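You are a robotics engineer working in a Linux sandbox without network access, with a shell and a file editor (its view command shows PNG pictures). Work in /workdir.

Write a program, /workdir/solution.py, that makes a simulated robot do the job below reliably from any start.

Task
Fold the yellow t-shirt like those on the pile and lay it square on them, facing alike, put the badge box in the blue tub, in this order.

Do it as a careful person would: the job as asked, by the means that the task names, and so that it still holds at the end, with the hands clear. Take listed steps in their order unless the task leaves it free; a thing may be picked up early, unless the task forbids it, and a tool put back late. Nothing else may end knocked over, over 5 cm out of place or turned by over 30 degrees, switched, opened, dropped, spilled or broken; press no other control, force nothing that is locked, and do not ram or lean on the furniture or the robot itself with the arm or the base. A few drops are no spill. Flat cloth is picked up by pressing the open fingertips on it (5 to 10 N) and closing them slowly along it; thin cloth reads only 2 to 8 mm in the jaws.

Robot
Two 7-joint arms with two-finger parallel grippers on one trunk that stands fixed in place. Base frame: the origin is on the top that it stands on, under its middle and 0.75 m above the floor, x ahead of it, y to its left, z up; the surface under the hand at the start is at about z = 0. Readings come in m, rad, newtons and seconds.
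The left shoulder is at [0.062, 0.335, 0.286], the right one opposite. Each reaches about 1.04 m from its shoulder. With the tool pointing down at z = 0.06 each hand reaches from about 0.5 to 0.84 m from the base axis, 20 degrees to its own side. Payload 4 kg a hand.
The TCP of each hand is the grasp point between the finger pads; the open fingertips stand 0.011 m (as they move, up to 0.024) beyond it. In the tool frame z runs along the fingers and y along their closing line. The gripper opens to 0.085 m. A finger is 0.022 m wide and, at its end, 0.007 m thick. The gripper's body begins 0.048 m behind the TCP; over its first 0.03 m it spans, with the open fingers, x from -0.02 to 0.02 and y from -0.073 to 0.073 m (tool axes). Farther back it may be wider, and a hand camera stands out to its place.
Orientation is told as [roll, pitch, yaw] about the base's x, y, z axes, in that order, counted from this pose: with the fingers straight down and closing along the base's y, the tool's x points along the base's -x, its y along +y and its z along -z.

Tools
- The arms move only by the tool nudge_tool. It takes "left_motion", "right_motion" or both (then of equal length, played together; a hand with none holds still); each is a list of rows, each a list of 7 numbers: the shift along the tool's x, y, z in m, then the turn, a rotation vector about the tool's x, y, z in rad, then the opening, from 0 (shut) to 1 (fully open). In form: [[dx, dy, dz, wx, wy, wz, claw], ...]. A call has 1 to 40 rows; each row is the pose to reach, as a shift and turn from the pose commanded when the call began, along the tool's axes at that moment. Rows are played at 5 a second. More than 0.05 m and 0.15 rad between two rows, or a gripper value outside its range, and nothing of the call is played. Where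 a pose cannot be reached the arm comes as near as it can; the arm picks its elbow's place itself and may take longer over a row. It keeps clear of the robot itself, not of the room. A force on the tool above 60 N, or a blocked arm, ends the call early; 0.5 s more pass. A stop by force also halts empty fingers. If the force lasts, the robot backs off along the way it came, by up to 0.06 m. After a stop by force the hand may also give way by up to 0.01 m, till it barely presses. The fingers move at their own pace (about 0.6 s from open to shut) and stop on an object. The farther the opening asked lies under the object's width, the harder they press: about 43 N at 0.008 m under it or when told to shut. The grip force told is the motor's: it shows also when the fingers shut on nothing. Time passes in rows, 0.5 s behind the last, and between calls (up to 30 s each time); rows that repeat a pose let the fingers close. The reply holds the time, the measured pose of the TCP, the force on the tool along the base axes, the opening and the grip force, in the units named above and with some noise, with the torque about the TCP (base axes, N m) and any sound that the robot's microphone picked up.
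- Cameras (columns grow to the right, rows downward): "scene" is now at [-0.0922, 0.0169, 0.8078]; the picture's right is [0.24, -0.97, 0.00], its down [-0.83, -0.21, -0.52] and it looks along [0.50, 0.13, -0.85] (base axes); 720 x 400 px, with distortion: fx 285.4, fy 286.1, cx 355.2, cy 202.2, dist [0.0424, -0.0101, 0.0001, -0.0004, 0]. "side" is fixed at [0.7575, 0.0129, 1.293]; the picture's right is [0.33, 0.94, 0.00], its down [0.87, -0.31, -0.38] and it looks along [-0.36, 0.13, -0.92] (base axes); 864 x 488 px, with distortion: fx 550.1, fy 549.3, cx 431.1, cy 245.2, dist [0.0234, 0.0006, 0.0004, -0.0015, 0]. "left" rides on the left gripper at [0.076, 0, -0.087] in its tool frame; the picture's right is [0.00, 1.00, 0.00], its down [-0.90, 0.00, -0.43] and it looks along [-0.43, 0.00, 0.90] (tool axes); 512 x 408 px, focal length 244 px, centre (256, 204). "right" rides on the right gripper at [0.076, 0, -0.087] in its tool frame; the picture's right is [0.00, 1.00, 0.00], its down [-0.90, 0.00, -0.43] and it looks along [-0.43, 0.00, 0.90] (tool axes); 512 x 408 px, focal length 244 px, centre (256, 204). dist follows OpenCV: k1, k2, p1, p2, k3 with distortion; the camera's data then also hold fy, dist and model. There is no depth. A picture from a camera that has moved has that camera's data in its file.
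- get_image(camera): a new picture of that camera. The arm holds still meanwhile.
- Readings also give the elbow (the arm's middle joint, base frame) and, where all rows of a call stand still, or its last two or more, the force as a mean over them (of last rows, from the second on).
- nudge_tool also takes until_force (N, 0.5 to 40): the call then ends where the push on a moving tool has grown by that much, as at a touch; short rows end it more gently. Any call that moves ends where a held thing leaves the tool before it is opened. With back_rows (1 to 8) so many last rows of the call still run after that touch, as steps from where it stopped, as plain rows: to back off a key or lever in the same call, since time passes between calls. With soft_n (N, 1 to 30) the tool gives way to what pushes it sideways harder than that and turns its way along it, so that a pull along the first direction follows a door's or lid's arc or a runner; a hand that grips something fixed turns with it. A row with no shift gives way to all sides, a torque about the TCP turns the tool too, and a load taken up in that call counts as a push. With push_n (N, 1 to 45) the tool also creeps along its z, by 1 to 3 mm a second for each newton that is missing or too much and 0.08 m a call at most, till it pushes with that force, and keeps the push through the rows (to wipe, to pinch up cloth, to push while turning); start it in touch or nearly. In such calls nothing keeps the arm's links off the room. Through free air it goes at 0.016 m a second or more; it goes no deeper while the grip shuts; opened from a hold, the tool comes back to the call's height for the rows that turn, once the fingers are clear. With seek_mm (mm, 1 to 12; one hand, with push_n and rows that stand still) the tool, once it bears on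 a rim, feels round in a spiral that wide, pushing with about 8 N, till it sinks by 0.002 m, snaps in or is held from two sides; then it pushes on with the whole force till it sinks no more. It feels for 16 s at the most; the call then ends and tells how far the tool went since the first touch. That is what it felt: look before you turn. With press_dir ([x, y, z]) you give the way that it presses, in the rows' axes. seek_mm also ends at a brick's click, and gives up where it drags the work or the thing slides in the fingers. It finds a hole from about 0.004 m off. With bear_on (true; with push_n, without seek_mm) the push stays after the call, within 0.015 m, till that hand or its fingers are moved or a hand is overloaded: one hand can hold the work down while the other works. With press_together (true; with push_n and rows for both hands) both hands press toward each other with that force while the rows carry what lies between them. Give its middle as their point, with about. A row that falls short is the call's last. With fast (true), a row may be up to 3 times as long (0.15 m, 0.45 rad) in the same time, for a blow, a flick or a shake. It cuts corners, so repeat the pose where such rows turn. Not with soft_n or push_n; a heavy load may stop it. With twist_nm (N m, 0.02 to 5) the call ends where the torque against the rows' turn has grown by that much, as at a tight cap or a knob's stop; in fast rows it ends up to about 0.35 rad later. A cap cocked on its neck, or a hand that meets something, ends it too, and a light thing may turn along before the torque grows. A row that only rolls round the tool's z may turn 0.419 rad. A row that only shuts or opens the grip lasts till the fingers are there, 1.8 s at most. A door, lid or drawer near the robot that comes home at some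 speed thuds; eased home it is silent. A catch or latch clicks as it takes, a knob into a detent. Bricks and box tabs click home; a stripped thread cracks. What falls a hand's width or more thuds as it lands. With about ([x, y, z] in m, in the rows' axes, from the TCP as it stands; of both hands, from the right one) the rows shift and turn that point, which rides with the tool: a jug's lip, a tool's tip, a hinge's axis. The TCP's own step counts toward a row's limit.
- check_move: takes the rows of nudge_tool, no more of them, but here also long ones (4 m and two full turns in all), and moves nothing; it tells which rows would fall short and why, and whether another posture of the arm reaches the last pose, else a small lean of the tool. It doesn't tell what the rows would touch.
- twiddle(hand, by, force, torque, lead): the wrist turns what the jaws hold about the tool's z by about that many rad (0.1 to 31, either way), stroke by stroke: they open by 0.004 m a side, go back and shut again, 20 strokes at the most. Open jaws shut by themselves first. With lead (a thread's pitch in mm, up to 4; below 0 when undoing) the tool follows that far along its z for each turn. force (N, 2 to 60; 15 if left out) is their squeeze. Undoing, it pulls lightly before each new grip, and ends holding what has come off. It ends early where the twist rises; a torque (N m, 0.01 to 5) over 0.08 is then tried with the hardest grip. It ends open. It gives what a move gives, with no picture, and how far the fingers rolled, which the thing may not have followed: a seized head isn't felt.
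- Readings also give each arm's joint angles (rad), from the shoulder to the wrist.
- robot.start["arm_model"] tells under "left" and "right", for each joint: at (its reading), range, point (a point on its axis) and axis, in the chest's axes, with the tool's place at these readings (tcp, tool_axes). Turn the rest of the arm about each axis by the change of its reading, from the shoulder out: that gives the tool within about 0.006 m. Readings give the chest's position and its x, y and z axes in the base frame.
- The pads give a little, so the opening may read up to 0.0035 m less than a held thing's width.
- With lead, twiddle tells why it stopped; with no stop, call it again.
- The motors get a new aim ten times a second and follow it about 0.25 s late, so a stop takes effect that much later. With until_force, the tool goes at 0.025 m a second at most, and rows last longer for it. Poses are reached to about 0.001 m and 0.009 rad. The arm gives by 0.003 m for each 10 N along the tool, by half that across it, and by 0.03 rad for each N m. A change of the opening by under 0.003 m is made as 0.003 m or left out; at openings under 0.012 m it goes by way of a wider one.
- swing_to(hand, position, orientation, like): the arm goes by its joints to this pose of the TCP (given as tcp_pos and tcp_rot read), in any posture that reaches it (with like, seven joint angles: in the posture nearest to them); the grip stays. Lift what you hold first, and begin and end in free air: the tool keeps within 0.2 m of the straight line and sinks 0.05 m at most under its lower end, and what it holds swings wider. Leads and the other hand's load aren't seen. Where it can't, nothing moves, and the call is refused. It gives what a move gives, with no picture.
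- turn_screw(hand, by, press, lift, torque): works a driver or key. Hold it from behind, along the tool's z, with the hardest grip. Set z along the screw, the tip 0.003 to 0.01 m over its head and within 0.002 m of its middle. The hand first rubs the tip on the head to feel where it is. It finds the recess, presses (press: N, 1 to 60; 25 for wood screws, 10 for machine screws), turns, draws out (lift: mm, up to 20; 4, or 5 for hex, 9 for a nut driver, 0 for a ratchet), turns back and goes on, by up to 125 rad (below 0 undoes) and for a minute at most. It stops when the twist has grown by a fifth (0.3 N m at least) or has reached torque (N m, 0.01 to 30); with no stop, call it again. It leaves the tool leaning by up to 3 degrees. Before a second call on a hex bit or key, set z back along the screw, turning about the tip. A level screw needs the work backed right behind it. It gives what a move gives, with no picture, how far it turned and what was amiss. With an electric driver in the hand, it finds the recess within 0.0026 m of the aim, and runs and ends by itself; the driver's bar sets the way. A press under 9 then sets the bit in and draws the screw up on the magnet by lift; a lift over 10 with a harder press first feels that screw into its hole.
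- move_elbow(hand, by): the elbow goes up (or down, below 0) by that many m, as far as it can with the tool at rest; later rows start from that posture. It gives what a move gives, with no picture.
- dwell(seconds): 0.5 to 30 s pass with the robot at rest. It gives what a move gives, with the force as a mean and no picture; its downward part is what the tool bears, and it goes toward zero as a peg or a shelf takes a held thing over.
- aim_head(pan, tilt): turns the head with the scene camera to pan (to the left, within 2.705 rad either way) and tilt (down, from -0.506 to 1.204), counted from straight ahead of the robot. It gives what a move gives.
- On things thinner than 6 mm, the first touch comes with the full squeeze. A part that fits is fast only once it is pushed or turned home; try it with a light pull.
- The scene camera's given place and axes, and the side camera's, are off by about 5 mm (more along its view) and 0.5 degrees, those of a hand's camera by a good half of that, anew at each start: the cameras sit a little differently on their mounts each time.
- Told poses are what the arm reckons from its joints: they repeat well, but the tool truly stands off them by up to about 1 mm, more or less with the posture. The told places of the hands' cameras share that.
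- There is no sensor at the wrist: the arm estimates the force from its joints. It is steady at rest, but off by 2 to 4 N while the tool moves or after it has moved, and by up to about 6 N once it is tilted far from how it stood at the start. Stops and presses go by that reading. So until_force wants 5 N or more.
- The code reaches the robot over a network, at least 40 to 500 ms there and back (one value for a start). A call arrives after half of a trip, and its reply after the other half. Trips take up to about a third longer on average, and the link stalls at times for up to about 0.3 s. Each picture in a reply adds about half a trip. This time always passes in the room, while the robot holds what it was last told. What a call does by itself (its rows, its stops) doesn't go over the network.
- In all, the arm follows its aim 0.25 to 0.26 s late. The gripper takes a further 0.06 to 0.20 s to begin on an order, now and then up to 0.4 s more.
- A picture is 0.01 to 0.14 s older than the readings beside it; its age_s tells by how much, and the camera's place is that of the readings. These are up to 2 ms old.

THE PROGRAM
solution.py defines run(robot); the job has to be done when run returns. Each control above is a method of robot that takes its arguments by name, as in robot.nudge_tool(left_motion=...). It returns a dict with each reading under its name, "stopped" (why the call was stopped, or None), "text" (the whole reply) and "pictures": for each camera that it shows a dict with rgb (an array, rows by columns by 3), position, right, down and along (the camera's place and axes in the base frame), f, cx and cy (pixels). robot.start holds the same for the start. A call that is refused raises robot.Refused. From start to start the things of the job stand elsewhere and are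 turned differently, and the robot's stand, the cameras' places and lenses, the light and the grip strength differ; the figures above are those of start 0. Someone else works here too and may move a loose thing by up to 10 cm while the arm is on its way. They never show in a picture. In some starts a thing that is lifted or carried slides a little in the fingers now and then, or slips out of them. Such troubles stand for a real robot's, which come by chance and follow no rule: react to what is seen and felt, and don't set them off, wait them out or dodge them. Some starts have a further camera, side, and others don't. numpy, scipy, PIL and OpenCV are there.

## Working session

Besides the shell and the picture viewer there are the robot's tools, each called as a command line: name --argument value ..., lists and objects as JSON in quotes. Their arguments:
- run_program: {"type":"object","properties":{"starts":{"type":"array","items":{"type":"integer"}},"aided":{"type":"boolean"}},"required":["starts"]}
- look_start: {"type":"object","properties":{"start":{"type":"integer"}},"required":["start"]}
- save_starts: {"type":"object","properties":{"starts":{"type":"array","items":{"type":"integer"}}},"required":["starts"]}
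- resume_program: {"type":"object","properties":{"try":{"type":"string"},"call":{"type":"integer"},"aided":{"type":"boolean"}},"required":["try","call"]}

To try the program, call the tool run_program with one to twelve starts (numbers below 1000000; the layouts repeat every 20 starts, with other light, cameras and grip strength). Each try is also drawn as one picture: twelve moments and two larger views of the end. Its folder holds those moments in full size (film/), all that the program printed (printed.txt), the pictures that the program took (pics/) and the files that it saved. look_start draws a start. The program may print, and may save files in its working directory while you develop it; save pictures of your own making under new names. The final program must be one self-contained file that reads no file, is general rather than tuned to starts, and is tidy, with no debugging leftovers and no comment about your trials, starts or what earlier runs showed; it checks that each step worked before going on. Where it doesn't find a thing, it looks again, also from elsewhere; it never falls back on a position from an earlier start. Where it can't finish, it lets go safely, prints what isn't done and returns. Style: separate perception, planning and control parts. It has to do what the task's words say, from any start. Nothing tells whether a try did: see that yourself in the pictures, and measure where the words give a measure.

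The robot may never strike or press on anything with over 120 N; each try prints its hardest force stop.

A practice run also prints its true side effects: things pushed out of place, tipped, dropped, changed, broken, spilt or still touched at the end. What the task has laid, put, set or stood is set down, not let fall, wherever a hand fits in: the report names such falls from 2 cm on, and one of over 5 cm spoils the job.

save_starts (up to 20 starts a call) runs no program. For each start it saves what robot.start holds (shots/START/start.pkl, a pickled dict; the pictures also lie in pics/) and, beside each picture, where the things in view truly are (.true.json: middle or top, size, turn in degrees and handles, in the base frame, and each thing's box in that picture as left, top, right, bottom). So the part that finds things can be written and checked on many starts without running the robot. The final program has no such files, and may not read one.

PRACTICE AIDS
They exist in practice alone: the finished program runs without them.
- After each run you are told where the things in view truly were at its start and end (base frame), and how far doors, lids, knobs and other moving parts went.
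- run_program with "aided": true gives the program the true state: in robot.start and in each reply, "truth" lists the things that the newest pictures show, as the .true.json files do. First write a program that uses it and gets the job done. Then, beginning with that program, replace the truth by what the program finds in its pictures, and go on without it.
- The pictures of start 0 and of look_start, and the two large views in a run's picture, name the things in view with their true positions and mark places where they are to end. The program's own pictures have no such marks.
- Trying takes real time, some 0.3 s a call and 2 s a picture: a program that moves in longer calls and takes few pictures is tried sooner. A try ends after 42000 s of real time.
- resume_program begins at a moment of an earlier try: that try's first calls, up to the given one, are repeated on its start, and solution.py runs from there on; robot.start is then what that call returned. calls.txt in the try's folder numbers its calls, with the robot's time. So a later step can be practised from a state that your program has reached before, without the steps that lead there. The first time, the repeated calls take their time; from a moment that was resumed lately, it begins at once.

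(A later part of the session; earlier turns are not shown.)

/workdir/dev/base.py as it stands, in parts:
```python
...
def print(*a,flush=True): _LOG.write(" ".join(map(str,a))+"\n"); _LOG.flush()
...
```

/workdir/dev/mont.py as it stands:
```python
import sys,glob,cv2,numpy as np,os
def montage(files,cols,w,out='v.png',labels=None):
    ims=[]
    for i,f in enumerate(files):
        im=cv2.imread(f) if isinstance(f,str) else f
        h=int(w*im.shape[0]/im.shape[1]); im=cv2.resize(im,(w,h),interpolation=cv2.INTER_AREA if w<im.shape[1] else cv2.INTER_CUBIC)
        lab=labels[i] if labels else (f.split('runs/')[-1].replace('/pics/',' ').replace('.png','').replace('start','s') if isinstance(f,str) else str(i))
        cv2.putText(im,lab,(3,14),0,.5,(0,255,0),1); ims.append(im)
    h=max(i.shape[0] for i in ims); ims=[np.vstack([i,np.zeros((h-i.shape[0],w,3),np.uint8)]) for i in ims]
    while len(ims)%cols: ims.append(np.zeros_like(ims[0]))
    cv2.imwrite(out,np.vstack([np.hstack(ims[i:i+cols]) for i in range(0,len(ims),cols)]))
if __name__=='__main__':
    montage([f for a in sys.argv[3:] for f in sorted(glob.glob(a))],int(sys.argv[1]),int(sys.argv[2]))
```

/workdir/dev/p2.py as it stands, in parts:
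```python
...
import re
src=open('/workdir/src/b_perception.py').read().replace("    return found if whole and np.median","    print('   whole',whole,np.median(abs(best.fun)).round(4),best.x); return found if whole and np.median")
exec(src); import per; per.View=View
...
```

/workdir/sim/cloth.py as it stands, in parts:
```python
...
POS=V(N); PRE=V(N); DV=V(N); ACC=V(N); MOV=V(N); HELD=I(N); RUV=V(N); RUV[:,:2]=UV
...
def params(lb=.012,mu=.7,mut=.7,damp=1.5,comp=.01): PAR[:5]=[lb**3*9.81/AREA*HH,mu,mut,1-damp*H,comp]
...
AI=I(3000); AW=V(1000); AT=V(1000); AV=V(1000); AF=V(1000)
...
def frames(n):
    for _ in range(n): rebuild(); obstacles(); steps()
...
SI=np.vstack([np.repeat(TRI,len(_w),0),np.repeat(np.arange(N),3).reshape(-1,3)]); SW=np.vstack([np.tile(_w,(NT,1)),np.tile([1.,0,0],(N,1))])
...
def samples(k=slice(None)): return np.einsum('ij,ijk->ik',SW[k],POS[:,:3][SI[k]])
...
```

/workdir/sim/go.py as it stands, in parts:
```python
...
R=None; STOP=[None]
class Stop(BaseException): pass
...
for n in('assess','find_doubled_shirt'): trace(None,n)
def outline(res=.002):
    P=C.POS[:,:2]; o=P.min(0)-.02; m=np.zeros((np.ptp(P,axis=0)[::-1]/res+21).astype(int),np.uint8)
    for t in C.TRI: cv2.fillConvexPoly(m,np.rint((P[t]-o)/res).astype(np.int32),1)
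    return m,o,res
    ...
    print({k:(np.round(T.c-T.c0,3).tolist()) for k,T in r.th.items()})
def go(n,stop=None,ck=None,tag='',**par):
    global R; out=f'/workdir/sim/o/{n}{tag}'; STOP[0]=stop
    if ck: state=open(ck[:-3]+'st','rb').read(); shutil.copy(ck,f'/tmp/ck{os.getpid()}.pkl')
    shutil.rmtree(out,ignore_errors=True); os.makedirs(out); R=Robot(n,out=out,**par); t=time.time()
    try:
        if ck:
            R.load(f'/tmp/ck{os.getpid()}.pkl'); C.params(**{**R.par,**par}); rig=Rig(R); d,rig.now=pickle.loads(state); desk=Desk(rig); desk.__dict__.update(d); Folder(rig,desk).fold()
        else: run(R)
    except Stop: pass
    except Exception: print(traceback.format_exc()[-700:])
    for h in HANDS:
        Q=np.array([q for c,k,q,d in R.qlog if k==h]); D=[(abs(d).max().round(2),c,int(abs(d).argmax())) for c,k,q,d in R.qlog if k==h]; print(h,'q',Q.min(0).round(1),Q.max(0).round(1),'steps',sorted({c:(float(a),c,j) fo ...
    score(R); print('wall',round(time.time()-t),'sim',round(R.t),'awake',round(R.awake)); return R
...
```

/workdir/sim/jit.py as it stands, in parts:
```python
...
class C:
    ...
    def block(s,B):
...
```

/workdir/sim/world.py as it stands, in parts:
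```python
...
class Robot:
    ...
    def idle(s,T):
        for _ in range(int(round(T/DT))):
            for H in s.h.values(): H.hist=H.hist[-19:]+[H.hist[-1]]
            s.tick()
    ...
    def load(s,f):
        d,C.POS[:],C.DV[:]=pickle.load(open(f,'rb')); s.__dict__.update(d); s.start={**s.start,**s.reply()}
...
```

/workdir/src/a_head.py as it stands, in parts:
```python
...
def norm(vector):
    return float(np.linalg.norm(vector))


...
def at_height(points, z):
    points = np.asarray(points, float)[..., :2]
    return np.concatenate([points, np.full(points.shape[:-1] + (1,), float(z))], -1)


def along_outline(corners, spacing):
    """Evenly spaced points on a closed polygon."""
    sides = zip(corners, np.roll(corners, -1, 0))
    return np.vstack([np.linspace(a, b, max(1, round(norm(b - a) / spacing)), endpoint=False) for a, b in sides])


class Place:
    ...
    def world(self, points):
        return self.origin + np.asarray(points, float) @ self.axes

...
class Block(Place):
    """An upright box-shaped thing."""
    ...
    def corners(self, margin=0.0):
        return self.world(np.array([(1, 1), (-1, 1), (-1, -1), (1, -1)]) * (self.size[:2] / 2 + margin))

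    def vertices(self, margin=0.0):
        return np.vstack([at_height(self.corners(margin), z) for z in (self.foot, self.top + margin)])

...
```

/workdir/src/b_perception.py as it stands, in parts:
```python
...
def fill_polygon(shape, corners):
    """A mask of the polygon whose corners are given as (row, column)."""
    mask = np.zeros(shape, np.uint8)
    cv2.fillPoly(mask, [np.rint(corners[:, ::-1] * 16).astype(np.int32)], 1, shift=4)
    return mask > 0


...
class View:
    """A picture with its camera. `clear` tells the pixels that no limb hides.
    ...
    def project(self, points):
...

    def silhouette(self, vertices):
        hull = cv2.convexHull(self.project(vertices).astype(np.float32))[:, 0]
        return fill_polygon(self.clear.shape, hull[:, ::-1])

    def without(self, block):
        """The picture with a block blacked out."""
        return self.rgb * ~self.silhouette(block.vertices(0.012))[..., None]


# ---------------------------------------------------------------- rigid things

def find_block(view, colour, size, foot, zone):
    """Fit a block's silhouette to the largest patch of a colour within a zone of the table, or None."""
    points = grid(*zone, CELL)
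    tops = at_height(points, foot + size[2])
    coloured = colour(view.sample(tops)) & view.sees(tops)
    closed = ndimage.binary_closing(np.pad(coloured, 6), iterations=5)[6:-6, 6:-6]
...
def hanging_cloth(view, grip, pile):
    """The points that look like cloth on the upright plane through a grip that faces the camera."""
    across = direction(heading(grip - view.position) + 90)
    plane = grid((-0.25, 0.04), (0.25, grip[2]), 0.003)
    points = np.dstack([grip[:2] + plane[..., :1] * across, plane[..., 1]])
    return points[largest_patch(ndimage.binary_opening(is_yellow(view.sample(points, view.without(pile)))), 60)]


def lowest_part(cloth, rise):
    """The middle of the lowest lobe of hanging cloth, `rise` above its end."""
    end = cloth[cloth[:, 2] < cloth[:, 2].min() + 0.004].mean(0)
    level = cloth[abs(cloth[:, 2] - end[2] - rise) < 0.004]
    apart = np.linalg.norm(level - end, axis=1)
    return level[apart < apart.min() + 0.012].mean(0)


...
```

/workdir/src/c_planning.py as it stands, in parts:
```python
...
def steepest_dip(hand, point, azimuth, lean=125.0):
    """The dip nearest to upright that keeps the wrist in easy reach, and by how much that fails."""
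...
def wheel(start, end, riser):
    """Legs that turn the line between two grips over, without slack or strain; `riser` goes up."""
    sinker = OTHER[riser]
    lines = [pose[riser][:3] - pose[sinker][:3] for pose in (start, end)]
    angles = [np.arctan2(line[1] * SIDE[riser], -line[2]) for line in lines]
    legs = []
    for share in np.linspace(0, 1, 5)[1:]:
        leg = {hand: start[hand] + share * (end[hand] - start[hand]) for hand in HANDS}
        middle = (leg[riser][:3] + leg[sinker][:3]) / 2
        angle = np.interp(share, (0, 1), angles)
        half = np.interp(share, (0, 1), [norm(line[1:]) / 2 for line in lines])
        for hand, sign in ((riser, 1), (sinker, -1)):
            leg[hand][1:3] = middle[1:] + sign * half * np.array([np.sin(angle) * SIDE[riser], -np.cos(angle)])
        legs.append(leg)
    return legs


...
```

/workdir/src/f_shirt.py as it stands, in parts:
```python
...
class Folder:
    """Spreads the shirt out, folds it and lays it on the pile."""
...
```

```bash
cd /workdir/sim; cat cloth.py; head -50 b.txt | cut -c1-220; ls o/3 | head -50; ls /workdir /workdir/runs /workdir/dev; nproc
```

```text
"""local stand-in cloth: small-step position based dynamics"""
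import numpy as np,cv2
from scipy.spatial import Delaunay
from jit import jit,I,F,V
HALF=[(0,.03),(.04,.024),(.074,0),(.201,.055),(.367,.174),(.275,.298),(.24,.281),(.232,.45),(.228,.675)]
OUT=np.array(HALF+[(-u,v) for u,v in HALF[:0:-1]])
def mesh(s):
    B=[]
    for a,b in zip(OUT,np.roll(OUT,-1,0)):
        n=max(1,round(np.linalg.norm(b-a)/s)); B+=[a+(b-a)*k/n for k in range(n)]
    c=(OUT*1000).astype(np.float32); rng=np.random.default_rng(0)
    for j,v in enumerate(np.arange(0,.7,s*.866)):
        for u in np.arange(-20,21)*s+j%2*s/2:
            if cv2.pointPolygonTest(c,(u*1000,v*1000),True)>550*s: B.append(np.array([u,v])+rng.normal(0,.06*s,2))
    U=np.array(B); T=Delaunay(U).simplices
    ar=lambda t:((U[t[1]]-U[t[0]])[0]*(U[t[2]]-U[t[0]])[1]-(U[t[1]]-U[t[0]])[1]*(U[t[2]]-U[t[0]])[0])/2
    T=np.array([t if ar(t)>0 else t[::-1] for t in T if abs(ar(t))>1e-6 and cv2.pointPolygonTest(c,tuple(U[t].mean(0)*1000),True)>.5])
    ed={}
    for t in T:
        for k in range(3): ed.setdefault(tuple(sorted((t[k],t[k-1]))),[]).append(t[k-2])
    return U,T,ed
SP=.022; UV,TRI,_ed=mesh(SP); N=len(UV); NT=len(TRI); NE=len(_ed)
H=.0004; HH=H*H; SUB=10; GH=H*H*9.81; TH=.003; MASS=.15/N
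def coloured(L):
    L=list(L); out=[]
    while L:
        used=set(); rest=[]
        for e in L:
            if used&set(e): rest.append(e)
            else: out.append(e); used|=set(e)
        L=rest
    return out
EDG=np.array(coloured(sorted(_ed,key=lambda e:np.random.default_rng(e[0]*7919+e[1]).random())))
POS=V(N); PRE=V(N); DV=V(N); ACC=V(N); MOV=V(N); HELD=I(N); RUV=V(N); RUV[:,:2]=UV
E0=I(NE); E1=I(NE); EL=F(NE); E0[:],E1[:]=EDG.T; EL[:]=np.linalg.norm(UV[E0]-UV[E1],axis=1)
T0=I(NT); T1=I(NT); T2=I(NT); T0[:],T1[:],T2[:]=TRI.T
_b=[(e[0],e[1],*o) for e,o in _ed.items() if len(o)==2]; NB=len(_b); BI=I(NB*4); BI[:]=np.ravel(_b); BW=V(NB)
for k,q in enumerate(_b):
    x=UV[list(q)]; cr=lambda a,b:abs(a[0]*b[1]-a[1]*b[0]); cot=lambda a,b:a@b/cr(a,b)
    e0,e1,e2,e3,e4=x[1]-x[0],x[2]-x[0],x[3]-x[0],x[2]-x[1],x[3]-x[1]
    c1,c2,c3,c4=cot(e0,e1),cot(e0,e2),cot(-e0,e3),cot(-e0,e4)
    BW[k]=np.array([c3+c4,c1+c2,-c1-c3,-c2-c4])*np.sqrt(1/((cr(e0,e1)+cr(e0,e2))/2))
AREA=.365/N
PAR=F(16); CNT=I(16)   # PAR: 0 bend,1 mu cloth,2 mu table,3 damping,4 compression,5 max speed^2 ; CNT: 0 self,1 obstacle,2 caps,3 boxes,4 attach,5 frames
def params(lb=.012,mu=.7,mut=.7,damp=1.5,comp=.01): PAR[:5]=[lb**3*9.81/AREA*HH,mu,mut,1-damp*H,comp]
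params()
UP=V(4); UP[0,2]=1; UP[1,:3]=[1,1,1]; UP[2,:3]=[1,37,1369]
MC=12000; CI=I(MC*4); CW=V(MC); CN=V(MC)
OI=I(MC*2); OW=V(MC); ON=V(MC); OV=V(MC); OD=F(MC)
CA=V(64); CB=V(64); CAV=V(64); CBV=V(64); CR=F(64); CMU=F(64); CSKIP=I(64)
BC=V(16); BX=V(16); BY=V(16); BS=V(16); BV=V(16)
AI=I(3000); AW=V(1000); AT=V(1000); AV=V(1000); AF=V(1000)
EYE=V(4); EYE[:]=np.eye(4)
HEAD=I(8192); NEXT=I(N); CAP=25*GH
@jit
def rebuild():
    for i in range(8192): HEAD[i]=-1
    lo=POS[0]; hi=lo
    for i in range(N):
        p=POS[i]; lo=min(lo,p); hi=max(hi,p)
        k=int(dot(floor(p*30.0),UP[2]))&8191; NEXT[i]=HEAD[k]; HEAD[k]=i; ACC[i]=0.0-UP[0]*GH
    BS[15]=lo; BC[15]=hi
    n=0
    for t in range(NT):
        i0=T0[t]; i1=T1[t]; i2=T2[t]
        a=POS[i0]; b=POS[i1]; c=POS[i2]
        lo=min(a,min(b,c))-0.006; hi=max(a,max(b,c))+0.006
        b=b-a; c=c-a; m=cross(b,c); q=dot(m,m)
        if q<2e-9: continue
        gb=cross(c,m); gb=gb/q; gc=cross(m,b); gc=gc/q; m=m/sqrt(q)
        f=floor(lo*30.0); k0=int(dot(f,UP[2])); f=floor(hi*30.0)-f
        nx=int(X(f))+1; ny=int(Y(f))*37+1; nz=int(Z(f))*1369+1
        for kz in range(0,nz,1369):
            for ky in range(0,ny,37):
                for kx in range(nx):
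                    j=HEAD[(k0+kx+ky+kz)&8191]
                    while j>=0:
                        p=POS[j]
                        if inside(p,lo,hi) and j!=i0 and j!=i1 and j!=i2:
                            p=p-a; u=dot(p,gb); v=dot(p,gc); d=dot(p,m)
                            if min(min(u,v),1.0-u-v)>-0.08 and abs(d)<0.006 and n<MC and HELD[j]+HELD[i0]+HELD[i1]+HELD[i2]<2:
                                k=n*4; CI[k]=j; CI[k+1]=i0; CI[k+2]=i1; CI[k+3]=i2
                                w=1.0-u-v
                                CW[n]=EYE[0]*w+EYE[1]*u+EYE[2]*v+EYE[3]/(1.0+u*u+v*v+w*w)
                                if d>0.0: CN[n]=m
                                else: CN[n]=-m
                                n+=1
                        j=NEXT[j]
    CNT[0]=n
@jit
def obstacles():
    for k in range(NB):
        j=k*4; i0=BI[j]; i1=BI[j+1]; i2=BI[j+2]; i3=BI[j+3]; w=BW[k]
        a=POS[i0]+DV[i0]*25.0
        c=(POS[i1]+DV[i1]*25.0-a)*Y(w)+(POS[i2]+DV[i2]*25.0-a)*Z(w)+(POS[i3]+DV[i3]*25.0-a)*W(w); c=c*PAR[0]
        ACC[i0]-=c*X(w); ACC[i1]-=c*Y(w); ACC[i2]-=c*Z(w); ACC[i3]-=c*W(w)
    n=0
    for k in range(CNT[3]):
        a=BX[k]; b=BY[k]; s=BS[k]
        for i in range(N):
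            p=POS[i]-BC[k]; z=Z(p)-Z(s)
            if z>0.008: continue
            u=dot(p,a); v=dot(p,b); x=abs(u)-X(s); y=abs(v)-Y(s)
            if max(x,y)>0.008 or z<-0.06 or n>=MC: continue
            m=a*(max(x,0.0)*u/abs(u))+b*(max(y,0.0)*v/abs(v))+UP[0]*max(z,0.0); d=sqrt(dot(m,m))
            if d>1e-5: m=m/d
            elif z>max(x,y): m=UP[0]; d=z
            elif x>y: m=a*(u/abs(u)); d=x
            else: m=b*(v/abs(v)); d=y
            j=n*2; OI[j]=i; OI[j+1]=i; OW[n]=EYE[0]+EYE[2]+EYE[3]*PAR[2]; ON[n]=m; OV[n]=BV[k]; OD[n]=dot(m,POS[i])-d+0.001; n+=1
    for k in range(CNT[2]):
        a=CA[k]; b=CB[k]; r=CR[k]; lo=min(a,b)-r-0.025; hi=max(a,b)+r+0.025
        CA[k]=a+CAV[k]*10.0; CB[k]=b+CBV[k]*10.0
        p=max(lo-BC[15],BS[15]-hi)
        if max(X(p),max(Y(p),Z(p)))>0.0: continue
        b=b-a; bb=dot(b,b)+1e-9
        for e in range(NE):
            i0=E0[e]; p=POS[i0]
            if inside(p,lo,hi):
                i1=E1[e]
                if CSKIP[k]>0 and HELD[i0]+HELD[i1]>0: continue
                c=POS[i1]-p; m=p-a; cc=dot(c,c)+1e-9; x=dot(c,b); y=dot(c,m); z=dot(b,m)
                u=min(1.0,max(0.0,(x*z-y*bb)/(cc*bb-x*x+1e-12)))
                v=min(1.0,max(0.0,(x*u+z)/bb)); u=min(1.0,max(0.0,(x*v-y)/cc))
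                m=m+c*u-b*v; d=sqrt(dot(m,m))+1e-7
                if d<r+0.005 and n<MC:
                    m=m/d; j=n*2; OI[j]=i0; OI[j+1]=i1; w=1.0-u
                    OW[n]=EYE[0]*w+EYE[1]*u+EYE[2]/(u*u+w*w)+EYE[3]*CMU[k]; ON[n]=m; OV[n]=CAV[k]*(1.0-v)+CBV[k]*v; OD[n]=dot(m,p+c*u)+min(r-d,0.0005); n+=1
    CNT[1]=n
@jit
def steps():
    for s in range(SUB):
        for i in range(N):
            p=POS[i]; PRE[i]=p; POS[i]=p+min(0.0012,max(-0.0012,DV[i]))*PAR[3]+ACC[i]
        for e in range(NE):
            i=E0[e]; j=E1[e]; a=POS[i]; b=POS[j]; d=b-a; q=0.5-0.5*EL[e]/sqrt(dot(d,d)+1e-10)
            q=max(q,max(q,-0.5)*PAR[4]); d=d*q; POS[i]=a+d; POS[j]=b-d
        for k in range(CNT[0]):
            e=k*4; i=CI[e]; j=CI[e+1]; i1=CI[e+2]; i2=CI[e+3]; w=CW[k]; m=CN[k]
            p=POS[i]; a=POS[j]-p; b=POS[i1]-p; c=POS[i2]-p
            d=a*X(w)+b*Y(w)+c*Z(w); q=TH+dot(d,m)
            if q>0.0:
                q=min(q,CAP); p=PRE[i]
                d=d-((PRE[j]-p)*X(w)+(PRE[i1]-p)*Y(w)+(PRE[i2]-p)*Z(w)); d=d-m*dot(d,m)
                d=(m*q+d*min(1.0,PAR[1]*q*rsqrt(dot(d,d)+1e-20)))*W(w)
                POS[i]+=d; POS[j]-=d*X(w); POS[i1]-=d*Y(w); POS[i2]-=d*Z(w)
        for k in range(CNT[1]):
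            e=k*2; i=OI[e]; j=OI[e+1]; w=OW[k]; m=ON[k]; c=OV[k]; q=OD[k]+dot(c,m); OD[k]=q
            p=POS[i]*X(w)+POS[j]*Y(w); q=q-dot(p,m)
            if q>0.0:
                d=PRE[i]*X(w)+PRE[j]*Y(w)-p+c; d=d-m*dot(d,m)
                d=(m*q+d*min(1.0,W(w)*q*rsqrt(dot(d,d)+1e-20)))*Z(w)
                POS[i]+=d*X(w); POS[j]+=d*Y(w)
        for k in range(CNT[4]):
            e=k*3; i=AI[e]; j=AI[e+1]; i1=AI[e+2]; w=AW[k]; p=AT[k]+AV[k]; AT[k]=p
            d=(p-POS[i]*X(w)-POS[j]*Y(w)-POS[i1]*Z(w))*W(w); AF[k]+=d
            POS[i]+=d*X(w); POS[j]+=d*Y(w); POS[i1]+=d*Z(w)
        for i in range(N): DV[i]=POS[i]-PRE[i]
    # viscosity along the mesh takes out the ringing
    for e in range(NE):
        i=E0[e]; j=E1[e]; d=(DV[j]-DV[i])*0.02; DV[i]+=d; DV[j]-=d
def frames(n):
    for _ in range(n): rebuild(); obstacles(); steps()
# material sample points (for grips)
_w=np.array([[4,1,1],[1,4,1],[1,1,4],[2,2,2],[3,3,0],[0,3,3],[3,0,3]])/6
SI=np.vstack([np.repeat(TRI,len(_w),0),np.repeat(np.arange(N),3).reshape(-1,3)]); SW=np.vstack([np.tile(_w,(NT,1)),np.tile([1.,0,0],(N,1))])
_,_k=np.unique(np.round((UV[SI]*SW[...,None]).sum(1),5),axis=0,return_index=True); SI,SW=SI[_k],SW[_k]; SUV=(UV[SI]*SW[...,None]).sum(1)
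def samples(k=slice(None)): return np.einsum('ij,ijk->ik',SW[k],POS[:,:3][SI[k]])
def vertex(u,v): return int(np.argmin(np.hypot(UV[:,0]-u,UV[:,1]-v)))
if __name__=='__main__':
    import time
    print(N,NT,NE,NB,len(SI))
    BC[0,:3]=[0,0,-.02]; BX[0,0]=1; BY[0,1]=1; BS[0,:3]=[2,2,.02]; CNT[3]=1
    POS[:,:2]=UV; POS[:,2]=.8+np.random.rand(N)*1e-3; k=vertex(.228,.675); AI[:3]=k; AW[0]=[1,0,0,1]; AT[0]=POS[k]; CNT[4]=1
    for it in range(8):
        if it==5: CNT[4]=0
        t=time.time(); frames(250); print(round(time.time()-t,3),CNT[:2],POS[:,:3].min(0),POS[:,:3].max(0),np.abs(DV).max()/H,np.abs(DV).mean()/H)
    # cantilever check
    for lb in(.008,.012,.02):
        params(lb=lb,damp=8); POS[:,:2]=UV; POS[:,2]=.5; DV[:]=0; ks=np.where(UV[:,1]<.675-.06)[0]; ks=ks[UV[ks,1]>.5]; fx=np.where(UV[:,1]<.5)[0]
        for _ in range(400): frames(1); POS[ks,:2]=UV[ks]; POS[ks,2]=.5; DV[ks]=0; POS[fx,:2]=UV[fx]; POS[fx,2]=.5; DV[fx]=0
        print(lb,POS[vertex(0,.675)])
[19] t=32/1 survey None
!! [27] t=41.0 hand touches box 3
!! [37] t=57.0 hand touches box 3
[41] t=64/1 slide_tray None
[43] t=65/1 find_basket B([ 0.408 -0.108] 4 [0.31 0.24 0.06])
!! [46] t=72.4 hand touches basket 14
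[48] t=79/11 find_basket B([ 0.408 -0.372] 4 [0.31 0.24 0.06])
[48] t=79/11 slide_basket None
[52] t=82/11 assess (heap,None)
[56] t=89/15 pick_up right {'right': [0.08, 0.41]}
[63] t=97/22 find_tip [ 0.678 -0.121  0.551] {'right': [0.08, 0.41]}
[64] t=100/25 take_tip None {'left': [-0.05, 0.09], 'right': [0.08, 0.41]}
[66] t=107/32 hand_over None {'left': [-0.05, 0.09]}
[72] t=110/35 find_tip [0.546 0.054 0.538] {'left': [-0.05, 0.09]}
[73] t=112/38 take_tip None {'left': [-0.05, 0.09], 'right': [-0.22, 0.64]}
[75] t=119/44 hand_over None {'right': [-0.22, 0.64]}
[91] t=123 find_tip TROUBLE the end of the hanging shirt is not to be seen
[91] t=123 take_tip TROUBLE the end of the hanging shirt is not to be seen
[91] t=123 take_corners TROUBLE the end of the hanging shirt is not to be seen
[91] t=123 next_step TROUBLE the end of the hanging shirt is not to be seen
Trying again: the end of the hanging shirt is not to be seen.
[94] t=133/58 put_down None {}
[98] t=136/58 assess (heap,None)
[102] t=143/61 pinch None {'right': [-0.08, 0.27]}
[102] t=143/61 pick_up right {'right': [-0.08, 0.27]}
[111] t=149 find_tip TROUBLE the end of the hanging shirt is not to be seen
[111] t=149 take_tip TROUBLE the end of the hanging shirt is not to be seen
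[111] t=149 take_corners TROUBLE the end of the hanging shirt is not to be seen
[111] t=149 next_step TROUBLE the end of the hanging shirt is not to be seen
Trying again: the end of the hanging shirt is not to be seen.
[114] t=158/76 put_down None {}
[118] t=161/79 assess (heap,None)
[122] t=168/86 pinch None {'right': [0.14, 0.33]}
[122] t=168/86 pick_up right {'right': [0.14, 0.33]}
[131] t=174 find_tip TROUBLE the end of the hanging shirt is not to be seen
[131] t=174 take_tip TROUBLE the end of the hanging shirt is not to be seen
[131] t=174 take_corners TROUBLE the end of the hanging shirt is not to be seen
[131] t=174 next_step TROUBLE the end of the hanging shirt is not to be seen
Trying again: the end of the hanging shirt is not to be seen.
[134] t=183/101 put_down None {}
[138] t=186/104 assess (heap,None)
[142] t=193/111 pinch None {'right': [0.12, 0.27]}
[142] t=193/111 pick_up right {'right': [0.12, 0.27]}
[151] t=199 find_tip TROUBLE the end of the hanging shirt is not to be seen
[151] t=199 take_tip TROUBLE the end of the hanging shirt is not to be seen
[151] t=199 take_corners TROUBLE the end of the hanging shirt is not to be seen
[151] t=199 next_step TROUBLE the end of the hanging shirt is not to be seen
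Trying again: the end of the hanging shirt is not to be seen.
[154] t=208/126 put_down None {}
[158] t=211/129 assess (heap,None)
005_left.json
005_left.png
007_left.json
007_left.png
009_left.json
009_left.png
011_left.json
011_left.png
013_left.json
013_left.png
015_left.json
015_left.png
019_left.json
019_left.png
021_left.json
021_left.png
023_left.json
023_left.png
025_left.json
025_left.png
031_left.json
031_left.png
033_right.json
033_right.png
038_right.json
038_right.png
040_left.json
040_left.png
041_right.json
041_right.png
042_scene.json
042_scene.png
044_right.json
044_right.png
048_scene.json
048_scene.png
050_scene.json
050_scene.png
051_left.json
051_left.png
052_scene.json
052_scene.png
053_left.json
053_left.png
057_scene.json
057_scene.png
059_scene.json
059_scene.png
060_right.json
060_right.png
/workdir:
__pycache__
dev
pics
runs
shots
sim
solution.py
src
start0

/workdir/dev:
base.py
c1.py
col.py
e2.py
e3.py
geo.py
kin.py
m1.py
m_left0.png
m_left1.png
m_scene0.png
m_scene1.png
m_side0.png
m_side1.png
mk.sh
mock.py
mont.py
p1.py
p2.py
p3.py
per.py
t1.py
v.png
v2.png
v2.py
v3.py

/workdir/runs:
002_start1
003_start0
004_start0
004_start1
004_start10
004_start11
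004_start2
004_start3
004_start4
004_start5
004_start6
004_start7
004_start8
004_start9
005_start0
005_start1
005_start2
005_start3
2
```

```bash
cd /workdir/sim; cat mont.py; ls o/3 | grep -E "^(09[0-9]|10[0-7]|f09|f08)"; python mont.py 3 640 'o/3/092_scene.png' 'o/3/094_scene.png' 'o/3/095_*.png' 'o/3/093_*.png' 'o/3/119_scene.png' 'o/3/f091*' 'o/3/f118*'
```

```text
import sys,glob,cv2,numpy as np,os
def montage(files,cols,w,out='/workdir/sim/v.png',labels=None):
    ims=[]
    for i,f in enumerate(files):
        im=cv2.imread(f) if isinstance(f,str) else f
        h=int(w*im.shape[0]/im.shape[1]); im=cv2.resize(im,(w,h),interpolation=cv2.INTER_AREA if w<im.shape[1] else cv2.INTER_CUBIC)
        lab=labels[i] if labels else (f.split('runs/')[-1].replace('/pics/',' ').replace('.png','').replace('start','s') if isinstance(f,str) else str(i))
        cv2.putText(im,lab,(3,14),0,.5,(0,255,0),1); ims.append(im)
    h=max(i.shape[0] for i in ims); ims=[np.vstack([i,np.zeros((h-i.shape[0],w,3),np.uint8)]) for i in ims]
    while len(ims)%cols: ims.append(np.zeros_like(ims[0]))
    cv2.imwrite(out,np.vstack([np.hstack(ims[i:i+cols]) for i in range(0,len(ims),cols)]))
if __name__=='__main__':
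    montage([f for a in sys.argv[3:] for f in sorted(glob.glob(a))],int(sys.argv[1]),int(sys.argv[2]))
092_scene.json
092_scene.png
094_scene.json
094_scene.png
095_left.json
095_left.png
096_scene.json
096_scene.png
097_left.json
097_left.png
098_scene.json
098_scene.png
099_left.json
099_left.png
100_scene.json
100_scene.png
101_left.json
101_left.png
102_scene.json
102_scene.png
103_left.json
103_left.png
104_scene.json
104_scene.png
105_left.json
105_left.png
106_scene.json
106_scene.png
107_left.json
107_left.png
f089_01228.jpg
f090_01275.jpg
f091_01297.jpg
f093_01309.jpg
```

View /workdir/sim/v.png

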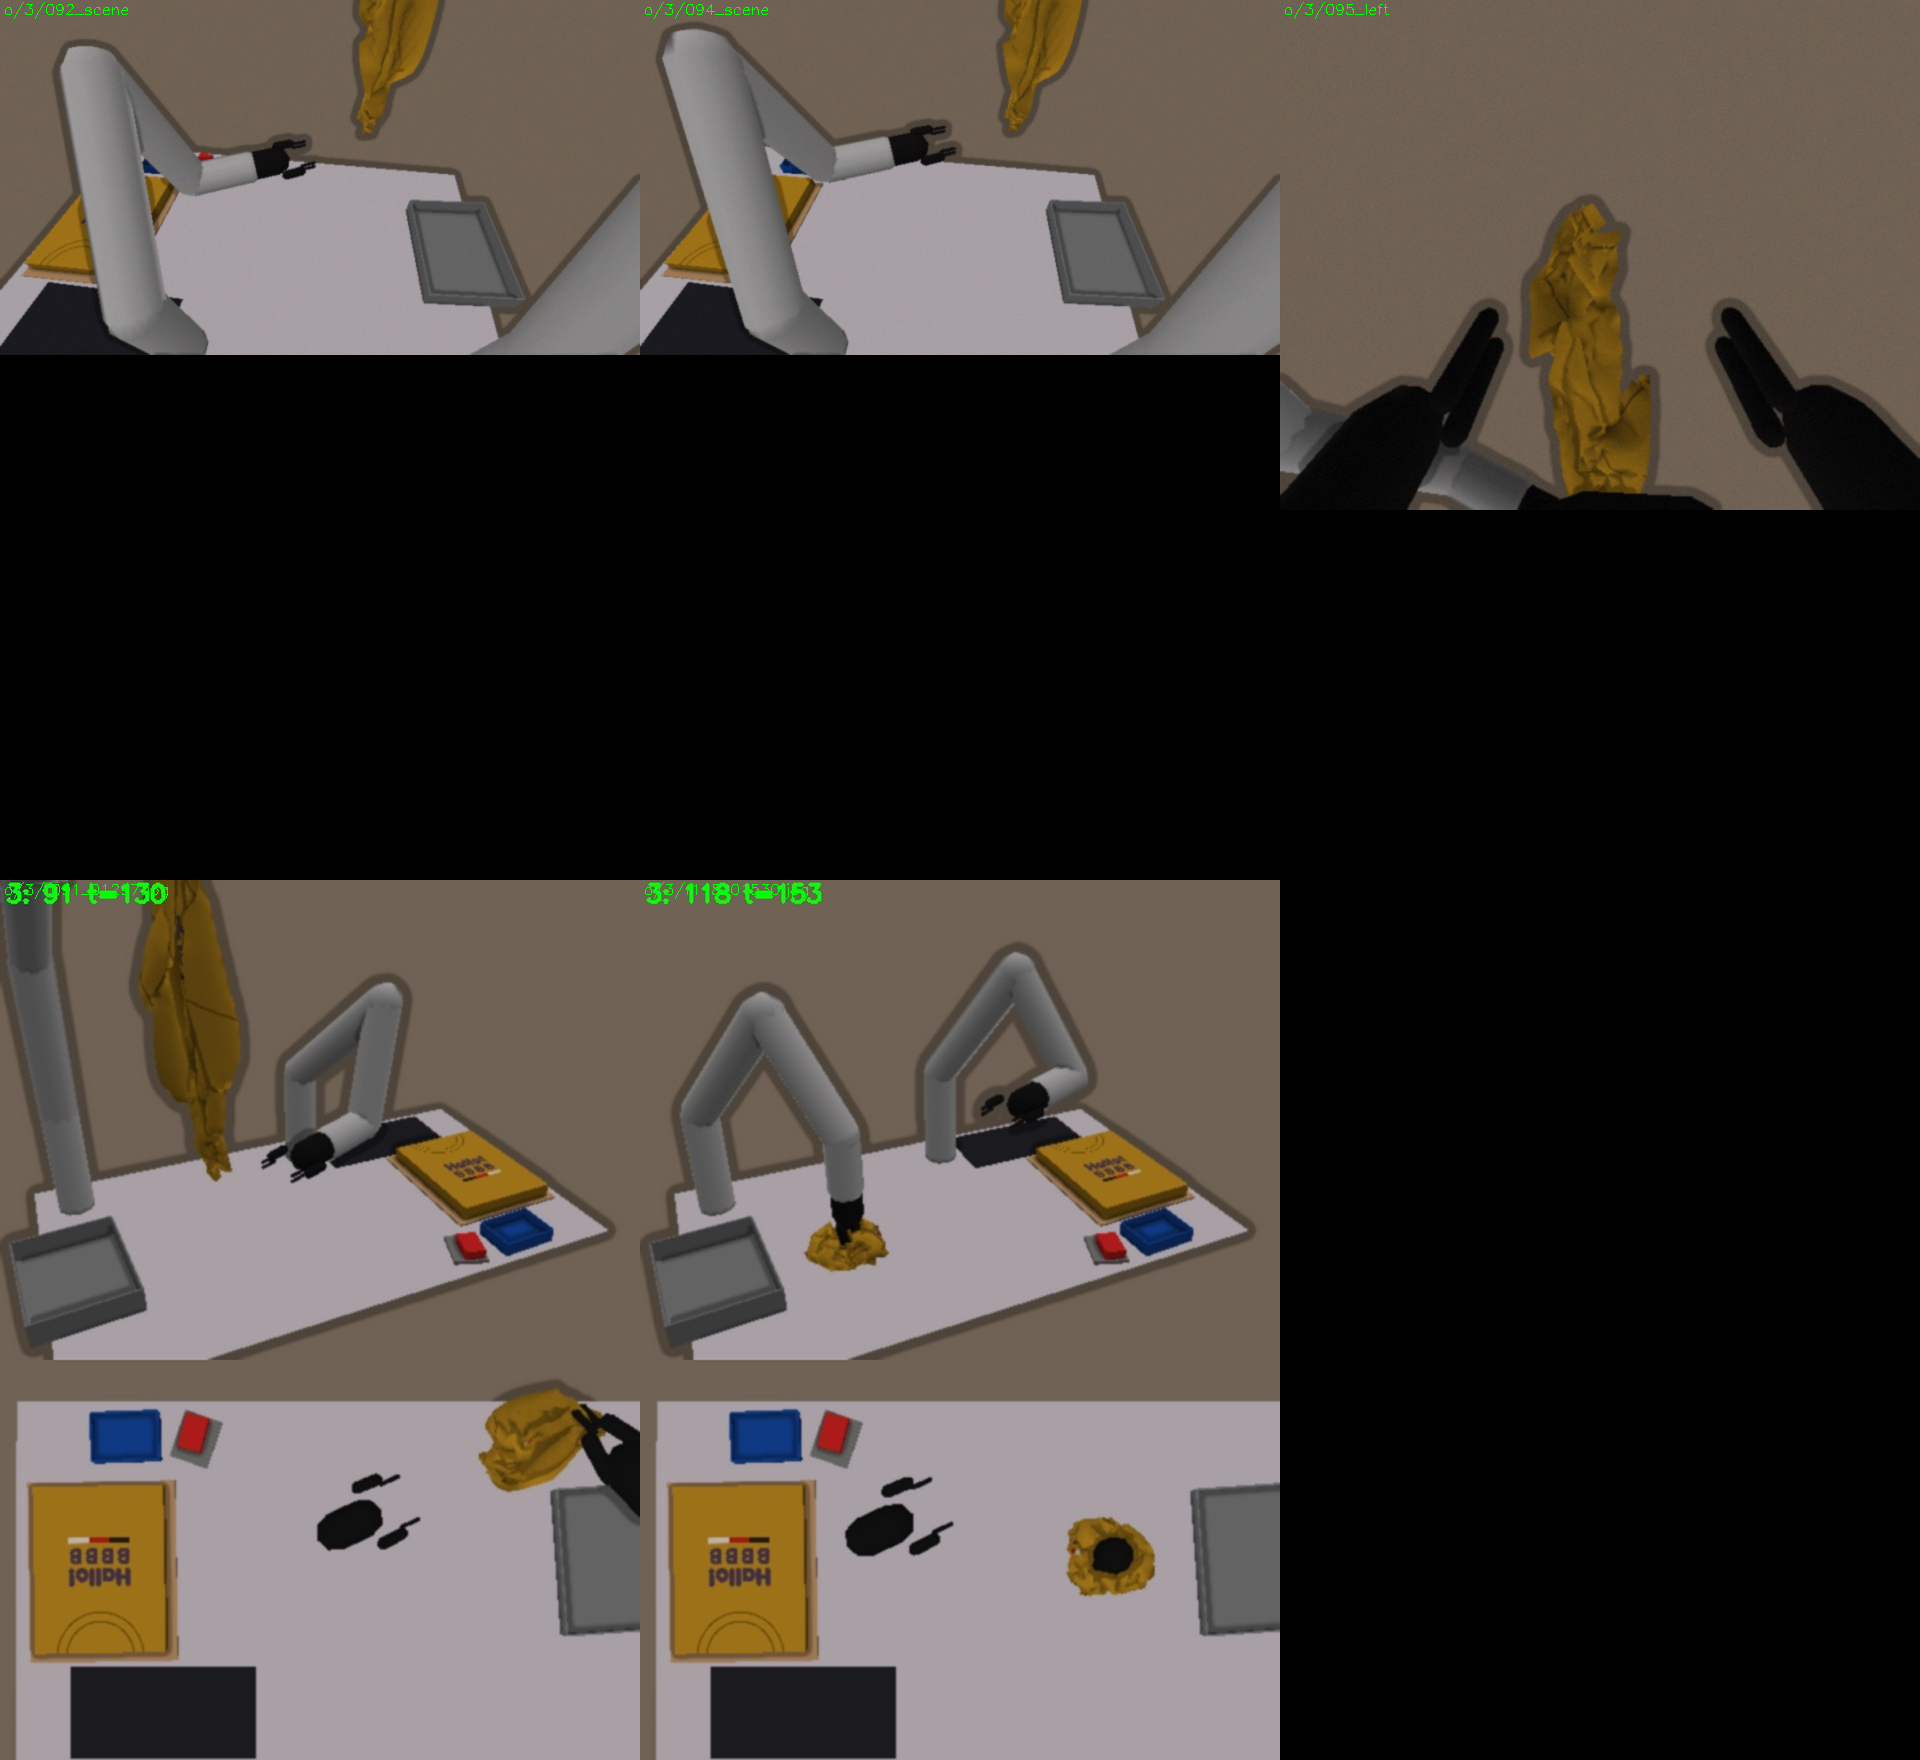

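```bash
cd /workdir/sim; cat > /tmp/d.py <<'E'
import glob,json,cv2,numpy as np
for _f in sorted(glob.glob('/workdir/src/?_*.py')): exec(compile(open(_f).read(),_f,'exec'))
def V(f,gap=None):
    p=json.load(open(f+'.json')); p['rgb']=cv2.imread(f+'.png')[...,::-1]; return View(p,[],gap)
h=V('o/3/094_scene'); l=V('o/3/095_left',.085)
pile=Block(.38,.73,0,(.363,.287,.045)); g=np.array([.6,-.08,.97])
c=hanging_cloth(h,g,pile); print(len(c),lowest_part(c,.02))
c=hanging_cloth(l,g,pile); print(len(c),lowest_part(c,.02) if len(c) else None, l.position)
print(l.silhouette(pile.vertices(.012)).mean(), l.project(pile.vertices(.012)))
E
python /tmp/d.py
```

```text
3673 [ 0.60055023 -0.07582558  0.30542105]
0 None [0.4814877  0.17467182 0.23599774]
1.0 [[ 5146.  5094.]
 [ 5146.  5094.]
 [-4634. -4686.]
 [ 5146. -4686.]
 [ 5146.  5094.]
 [ 5146.  5094.]
 [-4634.  5094.]
 [ 5146. -4686.]]
```

```bash
cd /workdir; python - <<'E'
import re
p='src/b_perception.py'; s=open(p).read()
old=s[s.index("    def silhouette(self, vertices):"):s.index("# ---------------------------------------------------------------- rigid things")]
new='''    def without(self, block):
        """The picture with a block blacked out."""
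        rim = along_outline(block.corners(0.012), 0.02)
        points = np.vstack([at_height(rim, z) for z in (block.foot, block.top + 0.012)])
        points = points[(points - self.position) @ self.axes[2] > 0.05]
        if len(points) < 3:
            return self.rgb
        hull = cv2.convexHull(self.project(points).astype(np.float32))[:, 0]
        return self.rgb * ~fill_polygon(self.clear.shape, hull[:, ::-1])[..., None]


'''
s=s.replace(old,new); open(p,'w').write(s)
p='src/a_head.py'; s=open(p).read()
s=s.replace('''    def vertices(self, margin=0.0):
        return np.vstack([at_height(self.corners(margin), z) for z in (self.foot, self.top + margin)])''','''    def vertices(self):
        return np.vstack([at_height(self.corners(), z) for z in (self.foot, self.top)])''')
open(p,'w').write(s)
p='sim/world.py'; s=open(p).read()
s+='''    def rehang(s,h):
        """fresh untangled cloth from the same grip"""
        H=s.h[h]
        if not len(H.att): return
        uv=C.SUV[H.att]; d=np.linalg.norm(uv-np.median(uv,0),axis=1); g=uv[d.argmin()]; keep=np.linalg.norm(uv-g,axis=1)<.03; H.att,H.loc,H.side=H.att[keep],H.loc[keep],H.side[keep]
        p=C.samples(H.att).mean(0); a=C.UV.mean(0)-g; a/=np.linalg.norm(a); b=np.array([-a[1],a[0]]); az=s.rng.random()*6.3; e=np.array([np.cos(az),np.sin(az),0]); n=np.array([-e[1],e[0],0])
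        x=(C.UV-g)@b; z=(C.UV-g)@a; C.POS[:,:3]=p+x[:,None]*e-z[:,None]*[0,0,1]+n*(.01*np.sin(x*25+az))[:,None]; C.DV[:]=0
        C.CNT[2]=0; C.CNT[3]=0; C.HELD[:]=0; k=H.att[0]; C.AI[:3]=C.SI[k]; W=C.SW[k]; C.AW[0]=np.r_[W,1/(W*W).sum()]; C.AT[0,:3]=p; C.AV[0]=0; C.CNT[4]=1
        C.params(**{**s.par,'damp':8}); C.frames(500); C.params(**s.par); H.tg=np.zeros((0,3))
'''
open(p,'w').write(s)
p='sim/go.py'; s=open(p).read()
s=s.replace('''def outline(res''','''_ft=Folder.take_tip
def _take_tip(self,holder):
    if R.fresh: R.rehang(holder); R.idle(.4)
    return _ft(self,holder)
Folder.take_tip=_take_tip
_pd=Folder.put_down; NTR=[0]
def _put_down(self):
    NTR[0]-=1
    if NTR[0]<0: raise Stop()
    return _pd(self)
Folder.put_down=_put_down
def outline(res''')
s=s.replace("def go(n,stop=None,ck=None,tag='',**par):\n    global R;","def go(n,stop=None,ck=None,tag='',troubles=0,fresh=True,dense=0,layers=9,**par):\n    global R; NTR[0]=troubles;")
s=s.replace("    try:\n        if ck:\n            R.load(f'/tmp/ck{os.getpid()}.pkl');","    R.fresh=fresh; R.dense=dense; R.layers=layers\n    try:\n        if ck:\n            R.load(f'/tmp/ck{os.getpid()}.pkl'); R.fresh=fresh; R.dense=dense; R.layers=layers;")
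open(p,'w').write(s)
E
cd sim; (timeout 280 python go.py 3 "stop='spread'" > a.txt 2>&1 &) ; timeout 280 python go.py 6 "stop='spread'" > b.txt 2>&1; sleep 5; cut -c1-200 a.txt b.txt
```

```text
[19] t=32/1 survey None
[31] t=49/1 slide_tray None
[33] t=50/1 find_basket B([ 0.405 -0.096] 4 [0.31 0.24 0.06])
!! [36] t=57.6 hand touches basket 13
[38] t=64/10 find_basket B([ 0.405 -0.369] 4 [0.31 0.24 0.06])
[38] t=64/10 slide_basket None
[42] t=67/10 assess (heap,None)
[46] t=75/14 pick_up right {'right': [0.06, 0.26]}
[53] t=82/21 find_tip [ 0.585 -0.09   0.398] {'right': [0.07, 0.26]}
[54] t=85/24 take_tip None {'left': [-0.18, 0.67], 'right': [0.07, 0.26]}
[56] t=92/31 hand_over None {'left': [-0.18, 0.67]}
[62] t=94/33 find_tip [0.555 0.072 0.229] {'left': [-0.18, 0.67]}
[63] t=97/36 take_tip None {'left': [-0.18, 0.67], 'right': [0.31, 0.14]}
!! [64] t=98.0 SHORT left 5 [0.612 0.296 0.902] 0.019 [-0.31  0.39  0.27  0.06 -1.    1.47 -0.15]
[64] t=99 take_corners TROUBLE an arm did not get to its place
[64] t=99 next_step TROUBLE an arm did not get to its place
Trying again: an arm did not get to its place.
left q [-0.9 -0.2 -0.2  0.1 -2.2  0.8 -1.6] [0.3 1.1 0.8 2.2 0.1 1.9 0.8] steps [(0.4, 43, 6), (0.26, 39, 6), (0.26, 10, 3), (0.25, 18, 6)]
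right q [-0.4 -0.2 -0.3  0.6 -2.3  0.4 -2.1] [0.8 1.  0.2 2.3 0.2 1.8 1.2] steps [(0.28, 43, 6), (0.28, 39, 6), (0.27, 56, 6), (0.22, 63, 4)]
RESULT x 0.168 0.281 y -0.832 -0.362 size [0.113 0.47 ] neck [ 0.237 -0.556] top 0.896
{'basket': [0.0, -0.275, 0.0], 'board': [0.0, 0.0, 0.0], 'pile': [0.0, 0.0, 0.0], 'box': [0.049, 0.07, 0.0], 'tub': [0.0, 0.0, 0.0], 'tray': [0.037, 0.067, 0.0]}
wall 20 sim 99 awake 38
[19] t=32/1 survey None
!! [27] t=41.0 hand touches box 3
!! [37] t=57.0 hand touches box 3
[41] t=64/1 slide_tray None
[43] t=65/1 find_basket B([ 0.408 -0.108] 4 [0.31 0.24 0.06])
!! [46] t=72.4 hand touches basket 14
[48] t=79/11 find_basket B([ 0.408 -0.372] 4 [0.31 0.24 0.06])
[48] t=79/11 slide_basket None
[52] t=82/11 assess (heap,None)
[56] t=89/15 pick_up right {'right': [0.08, 0.41]}
[61] t=95/21 find_tip [ 0.575 -0.046  0.371] {'right': [0.08, 0.41]}
[62] t=99/24 take_tip None {'left': [-0.33, 0.17], 'right': [0.08, 0.41]}
[64] t=105/31 hand_over None {'left': [-0.33, 0.17]}
[68] t=107/32 find_tip [0.582 0.084 0.237] {'left': [-0.33, 0.17]}
[69] t=110/35 take_tip None {'left': [-0.33, 0.17], 'right': [0.21, 0.64]}
!! [70] t=110.7 SHORT left 5 [0.612 0.294 0.903] 0.026 [-0.32  0.4   0.26  0.06 -0.99  1.47 -0.16]
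[70] t=112 take_corners TROUBLE an arm did not get to its place
[70] t=112 next_step TROUBLE an arm did not get to its place
Trying again: an arm did not get to its place.
left q [-0.9 -0.2 -0.3  0.1 -2.2  0.8 -1.6] [0.2 1.1 0.9 2.2 0.2 1.9 1.1] steps [(0.44, 53, 5), (0.33, 10, 3), (0.27, 49, 6), (0.26, 40, 6)]
right q [-0.5 -0.2 -0.3  0.6 -2.3  0.4 -2.1] [0.7 1.  0.2 2.2 0.2 1.8 1.2] steps [(0.28, 53, 6), (0.28, 49, 6), (0.25, 64, 6), (0.2, 46, 5)]
RESULT x 0.177 0.347 y -0.827 -0.363 size [0.17  0.464] neck [ 0.269 -0.38 ] top 0.893
{'basket': [0.0, -0.266, 0.0], 'board': [0.0, 0.0, 0.0], 'pile': [0.0, 0.0, 0.0], 'box': [0.083, 0.091, 0.0], 'tub': [0.0, 0.0, 0.0], 'tray': [0.081, 0.082, 0.0]}
wall 23 sim 112 awake 37
```

```bash
cd /workdir; python - <<'E'
p='src/c_planning.py'; s=open(p).read()
s=s.replace('''np.array([np.sin(angle) * SIDE[riser], -np.cos(angle)])
''','''np.array([np.sin(angle) * SIDE[riser], -np.cos(angle)])
            leg[hand][4] = min(leg[hand][4], steepest_dip(hand, leg[hand][:3], leg[hand][3])[0])
''')
open(p,'w').write(s)
E
cd sim; cat > two.sh <<'E'
#!/bin/bash
# two.sh N1 N2 args...
a=$1; b=$2; shift 2
timeout 500 python go.py $a "$@" > a.txt 2>&1 &
timeout 500 python go.py $b "$@" > b.txt 2>&1
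wait; for f in a.txt b.txt; do tail -n ${T:-30} $f | cut -c1-200; echo ----; done
E
chmod +x two.sh; T=14 ./two.sh 3 6 "stop='spread'"
```

```text
[54] t=85/24 take_tip None {'left': [-0.18, 0.67], 'right': [0.07, 0.26]}
[56] t=92/31 hand_over None {'left': [-0.18, 0.67]}
[62] t=94/33 find_tip [0.555 0.072 0.229] {'left': [-0.18, 0.67]}
[63] t=97/36 take_tip None {'left': [-0.18, 0.67], 'right': [0.31, 0.14]}
[64] t=101/40 take_corners None {'left': [-0.18, 0.67], 'right': [0.31, 0.14]}
[66] t=105/44 find_doubled_shirt (0.894,left,P([ 0.484 -0.102] 42),1,41.680)
[71] t=113/53 pinch None {'left': [-0.18, 0.67], 'right': [-0.24, 0.1]}
[71] t=113/53 take_side (,left) {'left': [-0.18, 0.67], 'right': [-0.24, 0.1]}
[75] t=127/66 spread None {}
left q [-0.9 -0.2 -0.2  0.6 -2.2  0.4 -1.7] [0.3 1.1 0.8 2.4 0.1 1.9 0.8] steps [(0.4, 43, 6), (0.31, 74, 3), (0.3, 65, 3), (0.26, 39, 6)]
right q [-0.4 -0.2 -0.3  0.4 -2.3  0.4 -2.2] [0.8 1.3 0.2 2.4 0.2 1.8 1.2] steps [(0.57, 64, 4), (0.32, 65, 3), (0.3, 68, 3), (0.29, 74, 3)]
RESULT x -0.224 0.358 y -0.936 -0.248 size [0.582 0.689] neck [ 0.039 -0.903] top 0.036
{'basket': [0.0, -0.275, 0.0], 'board': [0.0, 0.0, 0.0], 'pile': [0.0, 0.0, 0.0], 'box': [0.049, 0.07, 0.0], 'tub': [0.0, 0.0, 0.0], 'tray': [0.037, 0.067, 0.0]}
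wall 30 sim 127 awake 66
----
[62] t=99/24 take_tip None {'left': [-0.33, 0.17], 'right': [0.08, 0.41]}
[64] t=105/31 hand_over None {'left': [-0.33, 0.17]}
[68] t=107/32 find_tip [0.582 0.084 0.237] {'left': [-0.33, 0.17]}
[69] t=110/35 take_tip None {'left': [-0.33, 0.17], 'right': [0.21, 0.64]}
[70] t=114/39 take_corners None {'left': [-0.33, 0.17], 'right': [0.21, 0.64]}
[72] t=118/43 find_doubled_shirt (0.835,right,P([0.391 0.452] 147),-1,33.182)
[77] t=126/51 pinch None {'left': [0.23, 0.11], 'right': [0.21, 0.64]}
[77] t=126/51 take_side (,right) {'left': [0.23, 0.11], 'right': [0.21, 0.64]}
[81] t=140/65 spread None {}
left q [-0.9 -0.2 -0.4  0.6 -2.2  0.4 -1.6] [0.3 1.1 0.9 2.3 0.2 1.9 1.1] steps [(0.44, 53, 5), (0.33, 10, 3), (0.32, 80, 3), (0.3, 71, 3)]
right q [-0.5 -0.2 -0.3  0.6 -2.3  0.4 -2.6] [0.8 1.  0.4 2.4 0.2 1.8 1.2] steps [(0.55, 70, 4), (0.32, 71, 3), (0.31, 80, 3), (0.28, 53, 6)]
RESULT x -0.193 0.329 y -0.984 -0.398 size [0.522 0.586] neck [ 0.028 -0.452] top 0.035
{'basket': [0.0, -0.266, 0.0], 'board': [0.0, 0.0, 0.0], 'pile': [0.0, 0.0, 0.0], 'box': [0.083, 0.091, 0.0], 'tub': [0.0, 0.0, 0.0], 'tray': [0.081, 0.082, 0.0]}
wall 28 sim 140 awake 65
----
```

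```bash
cd /workdir/sim; python mont.py 6 320 'o/3/f06[4-9]*' 'o/3/f07*' 'o/6/f07[1-9]*' 'o/6/f08*'
```

```text
(no output)
```

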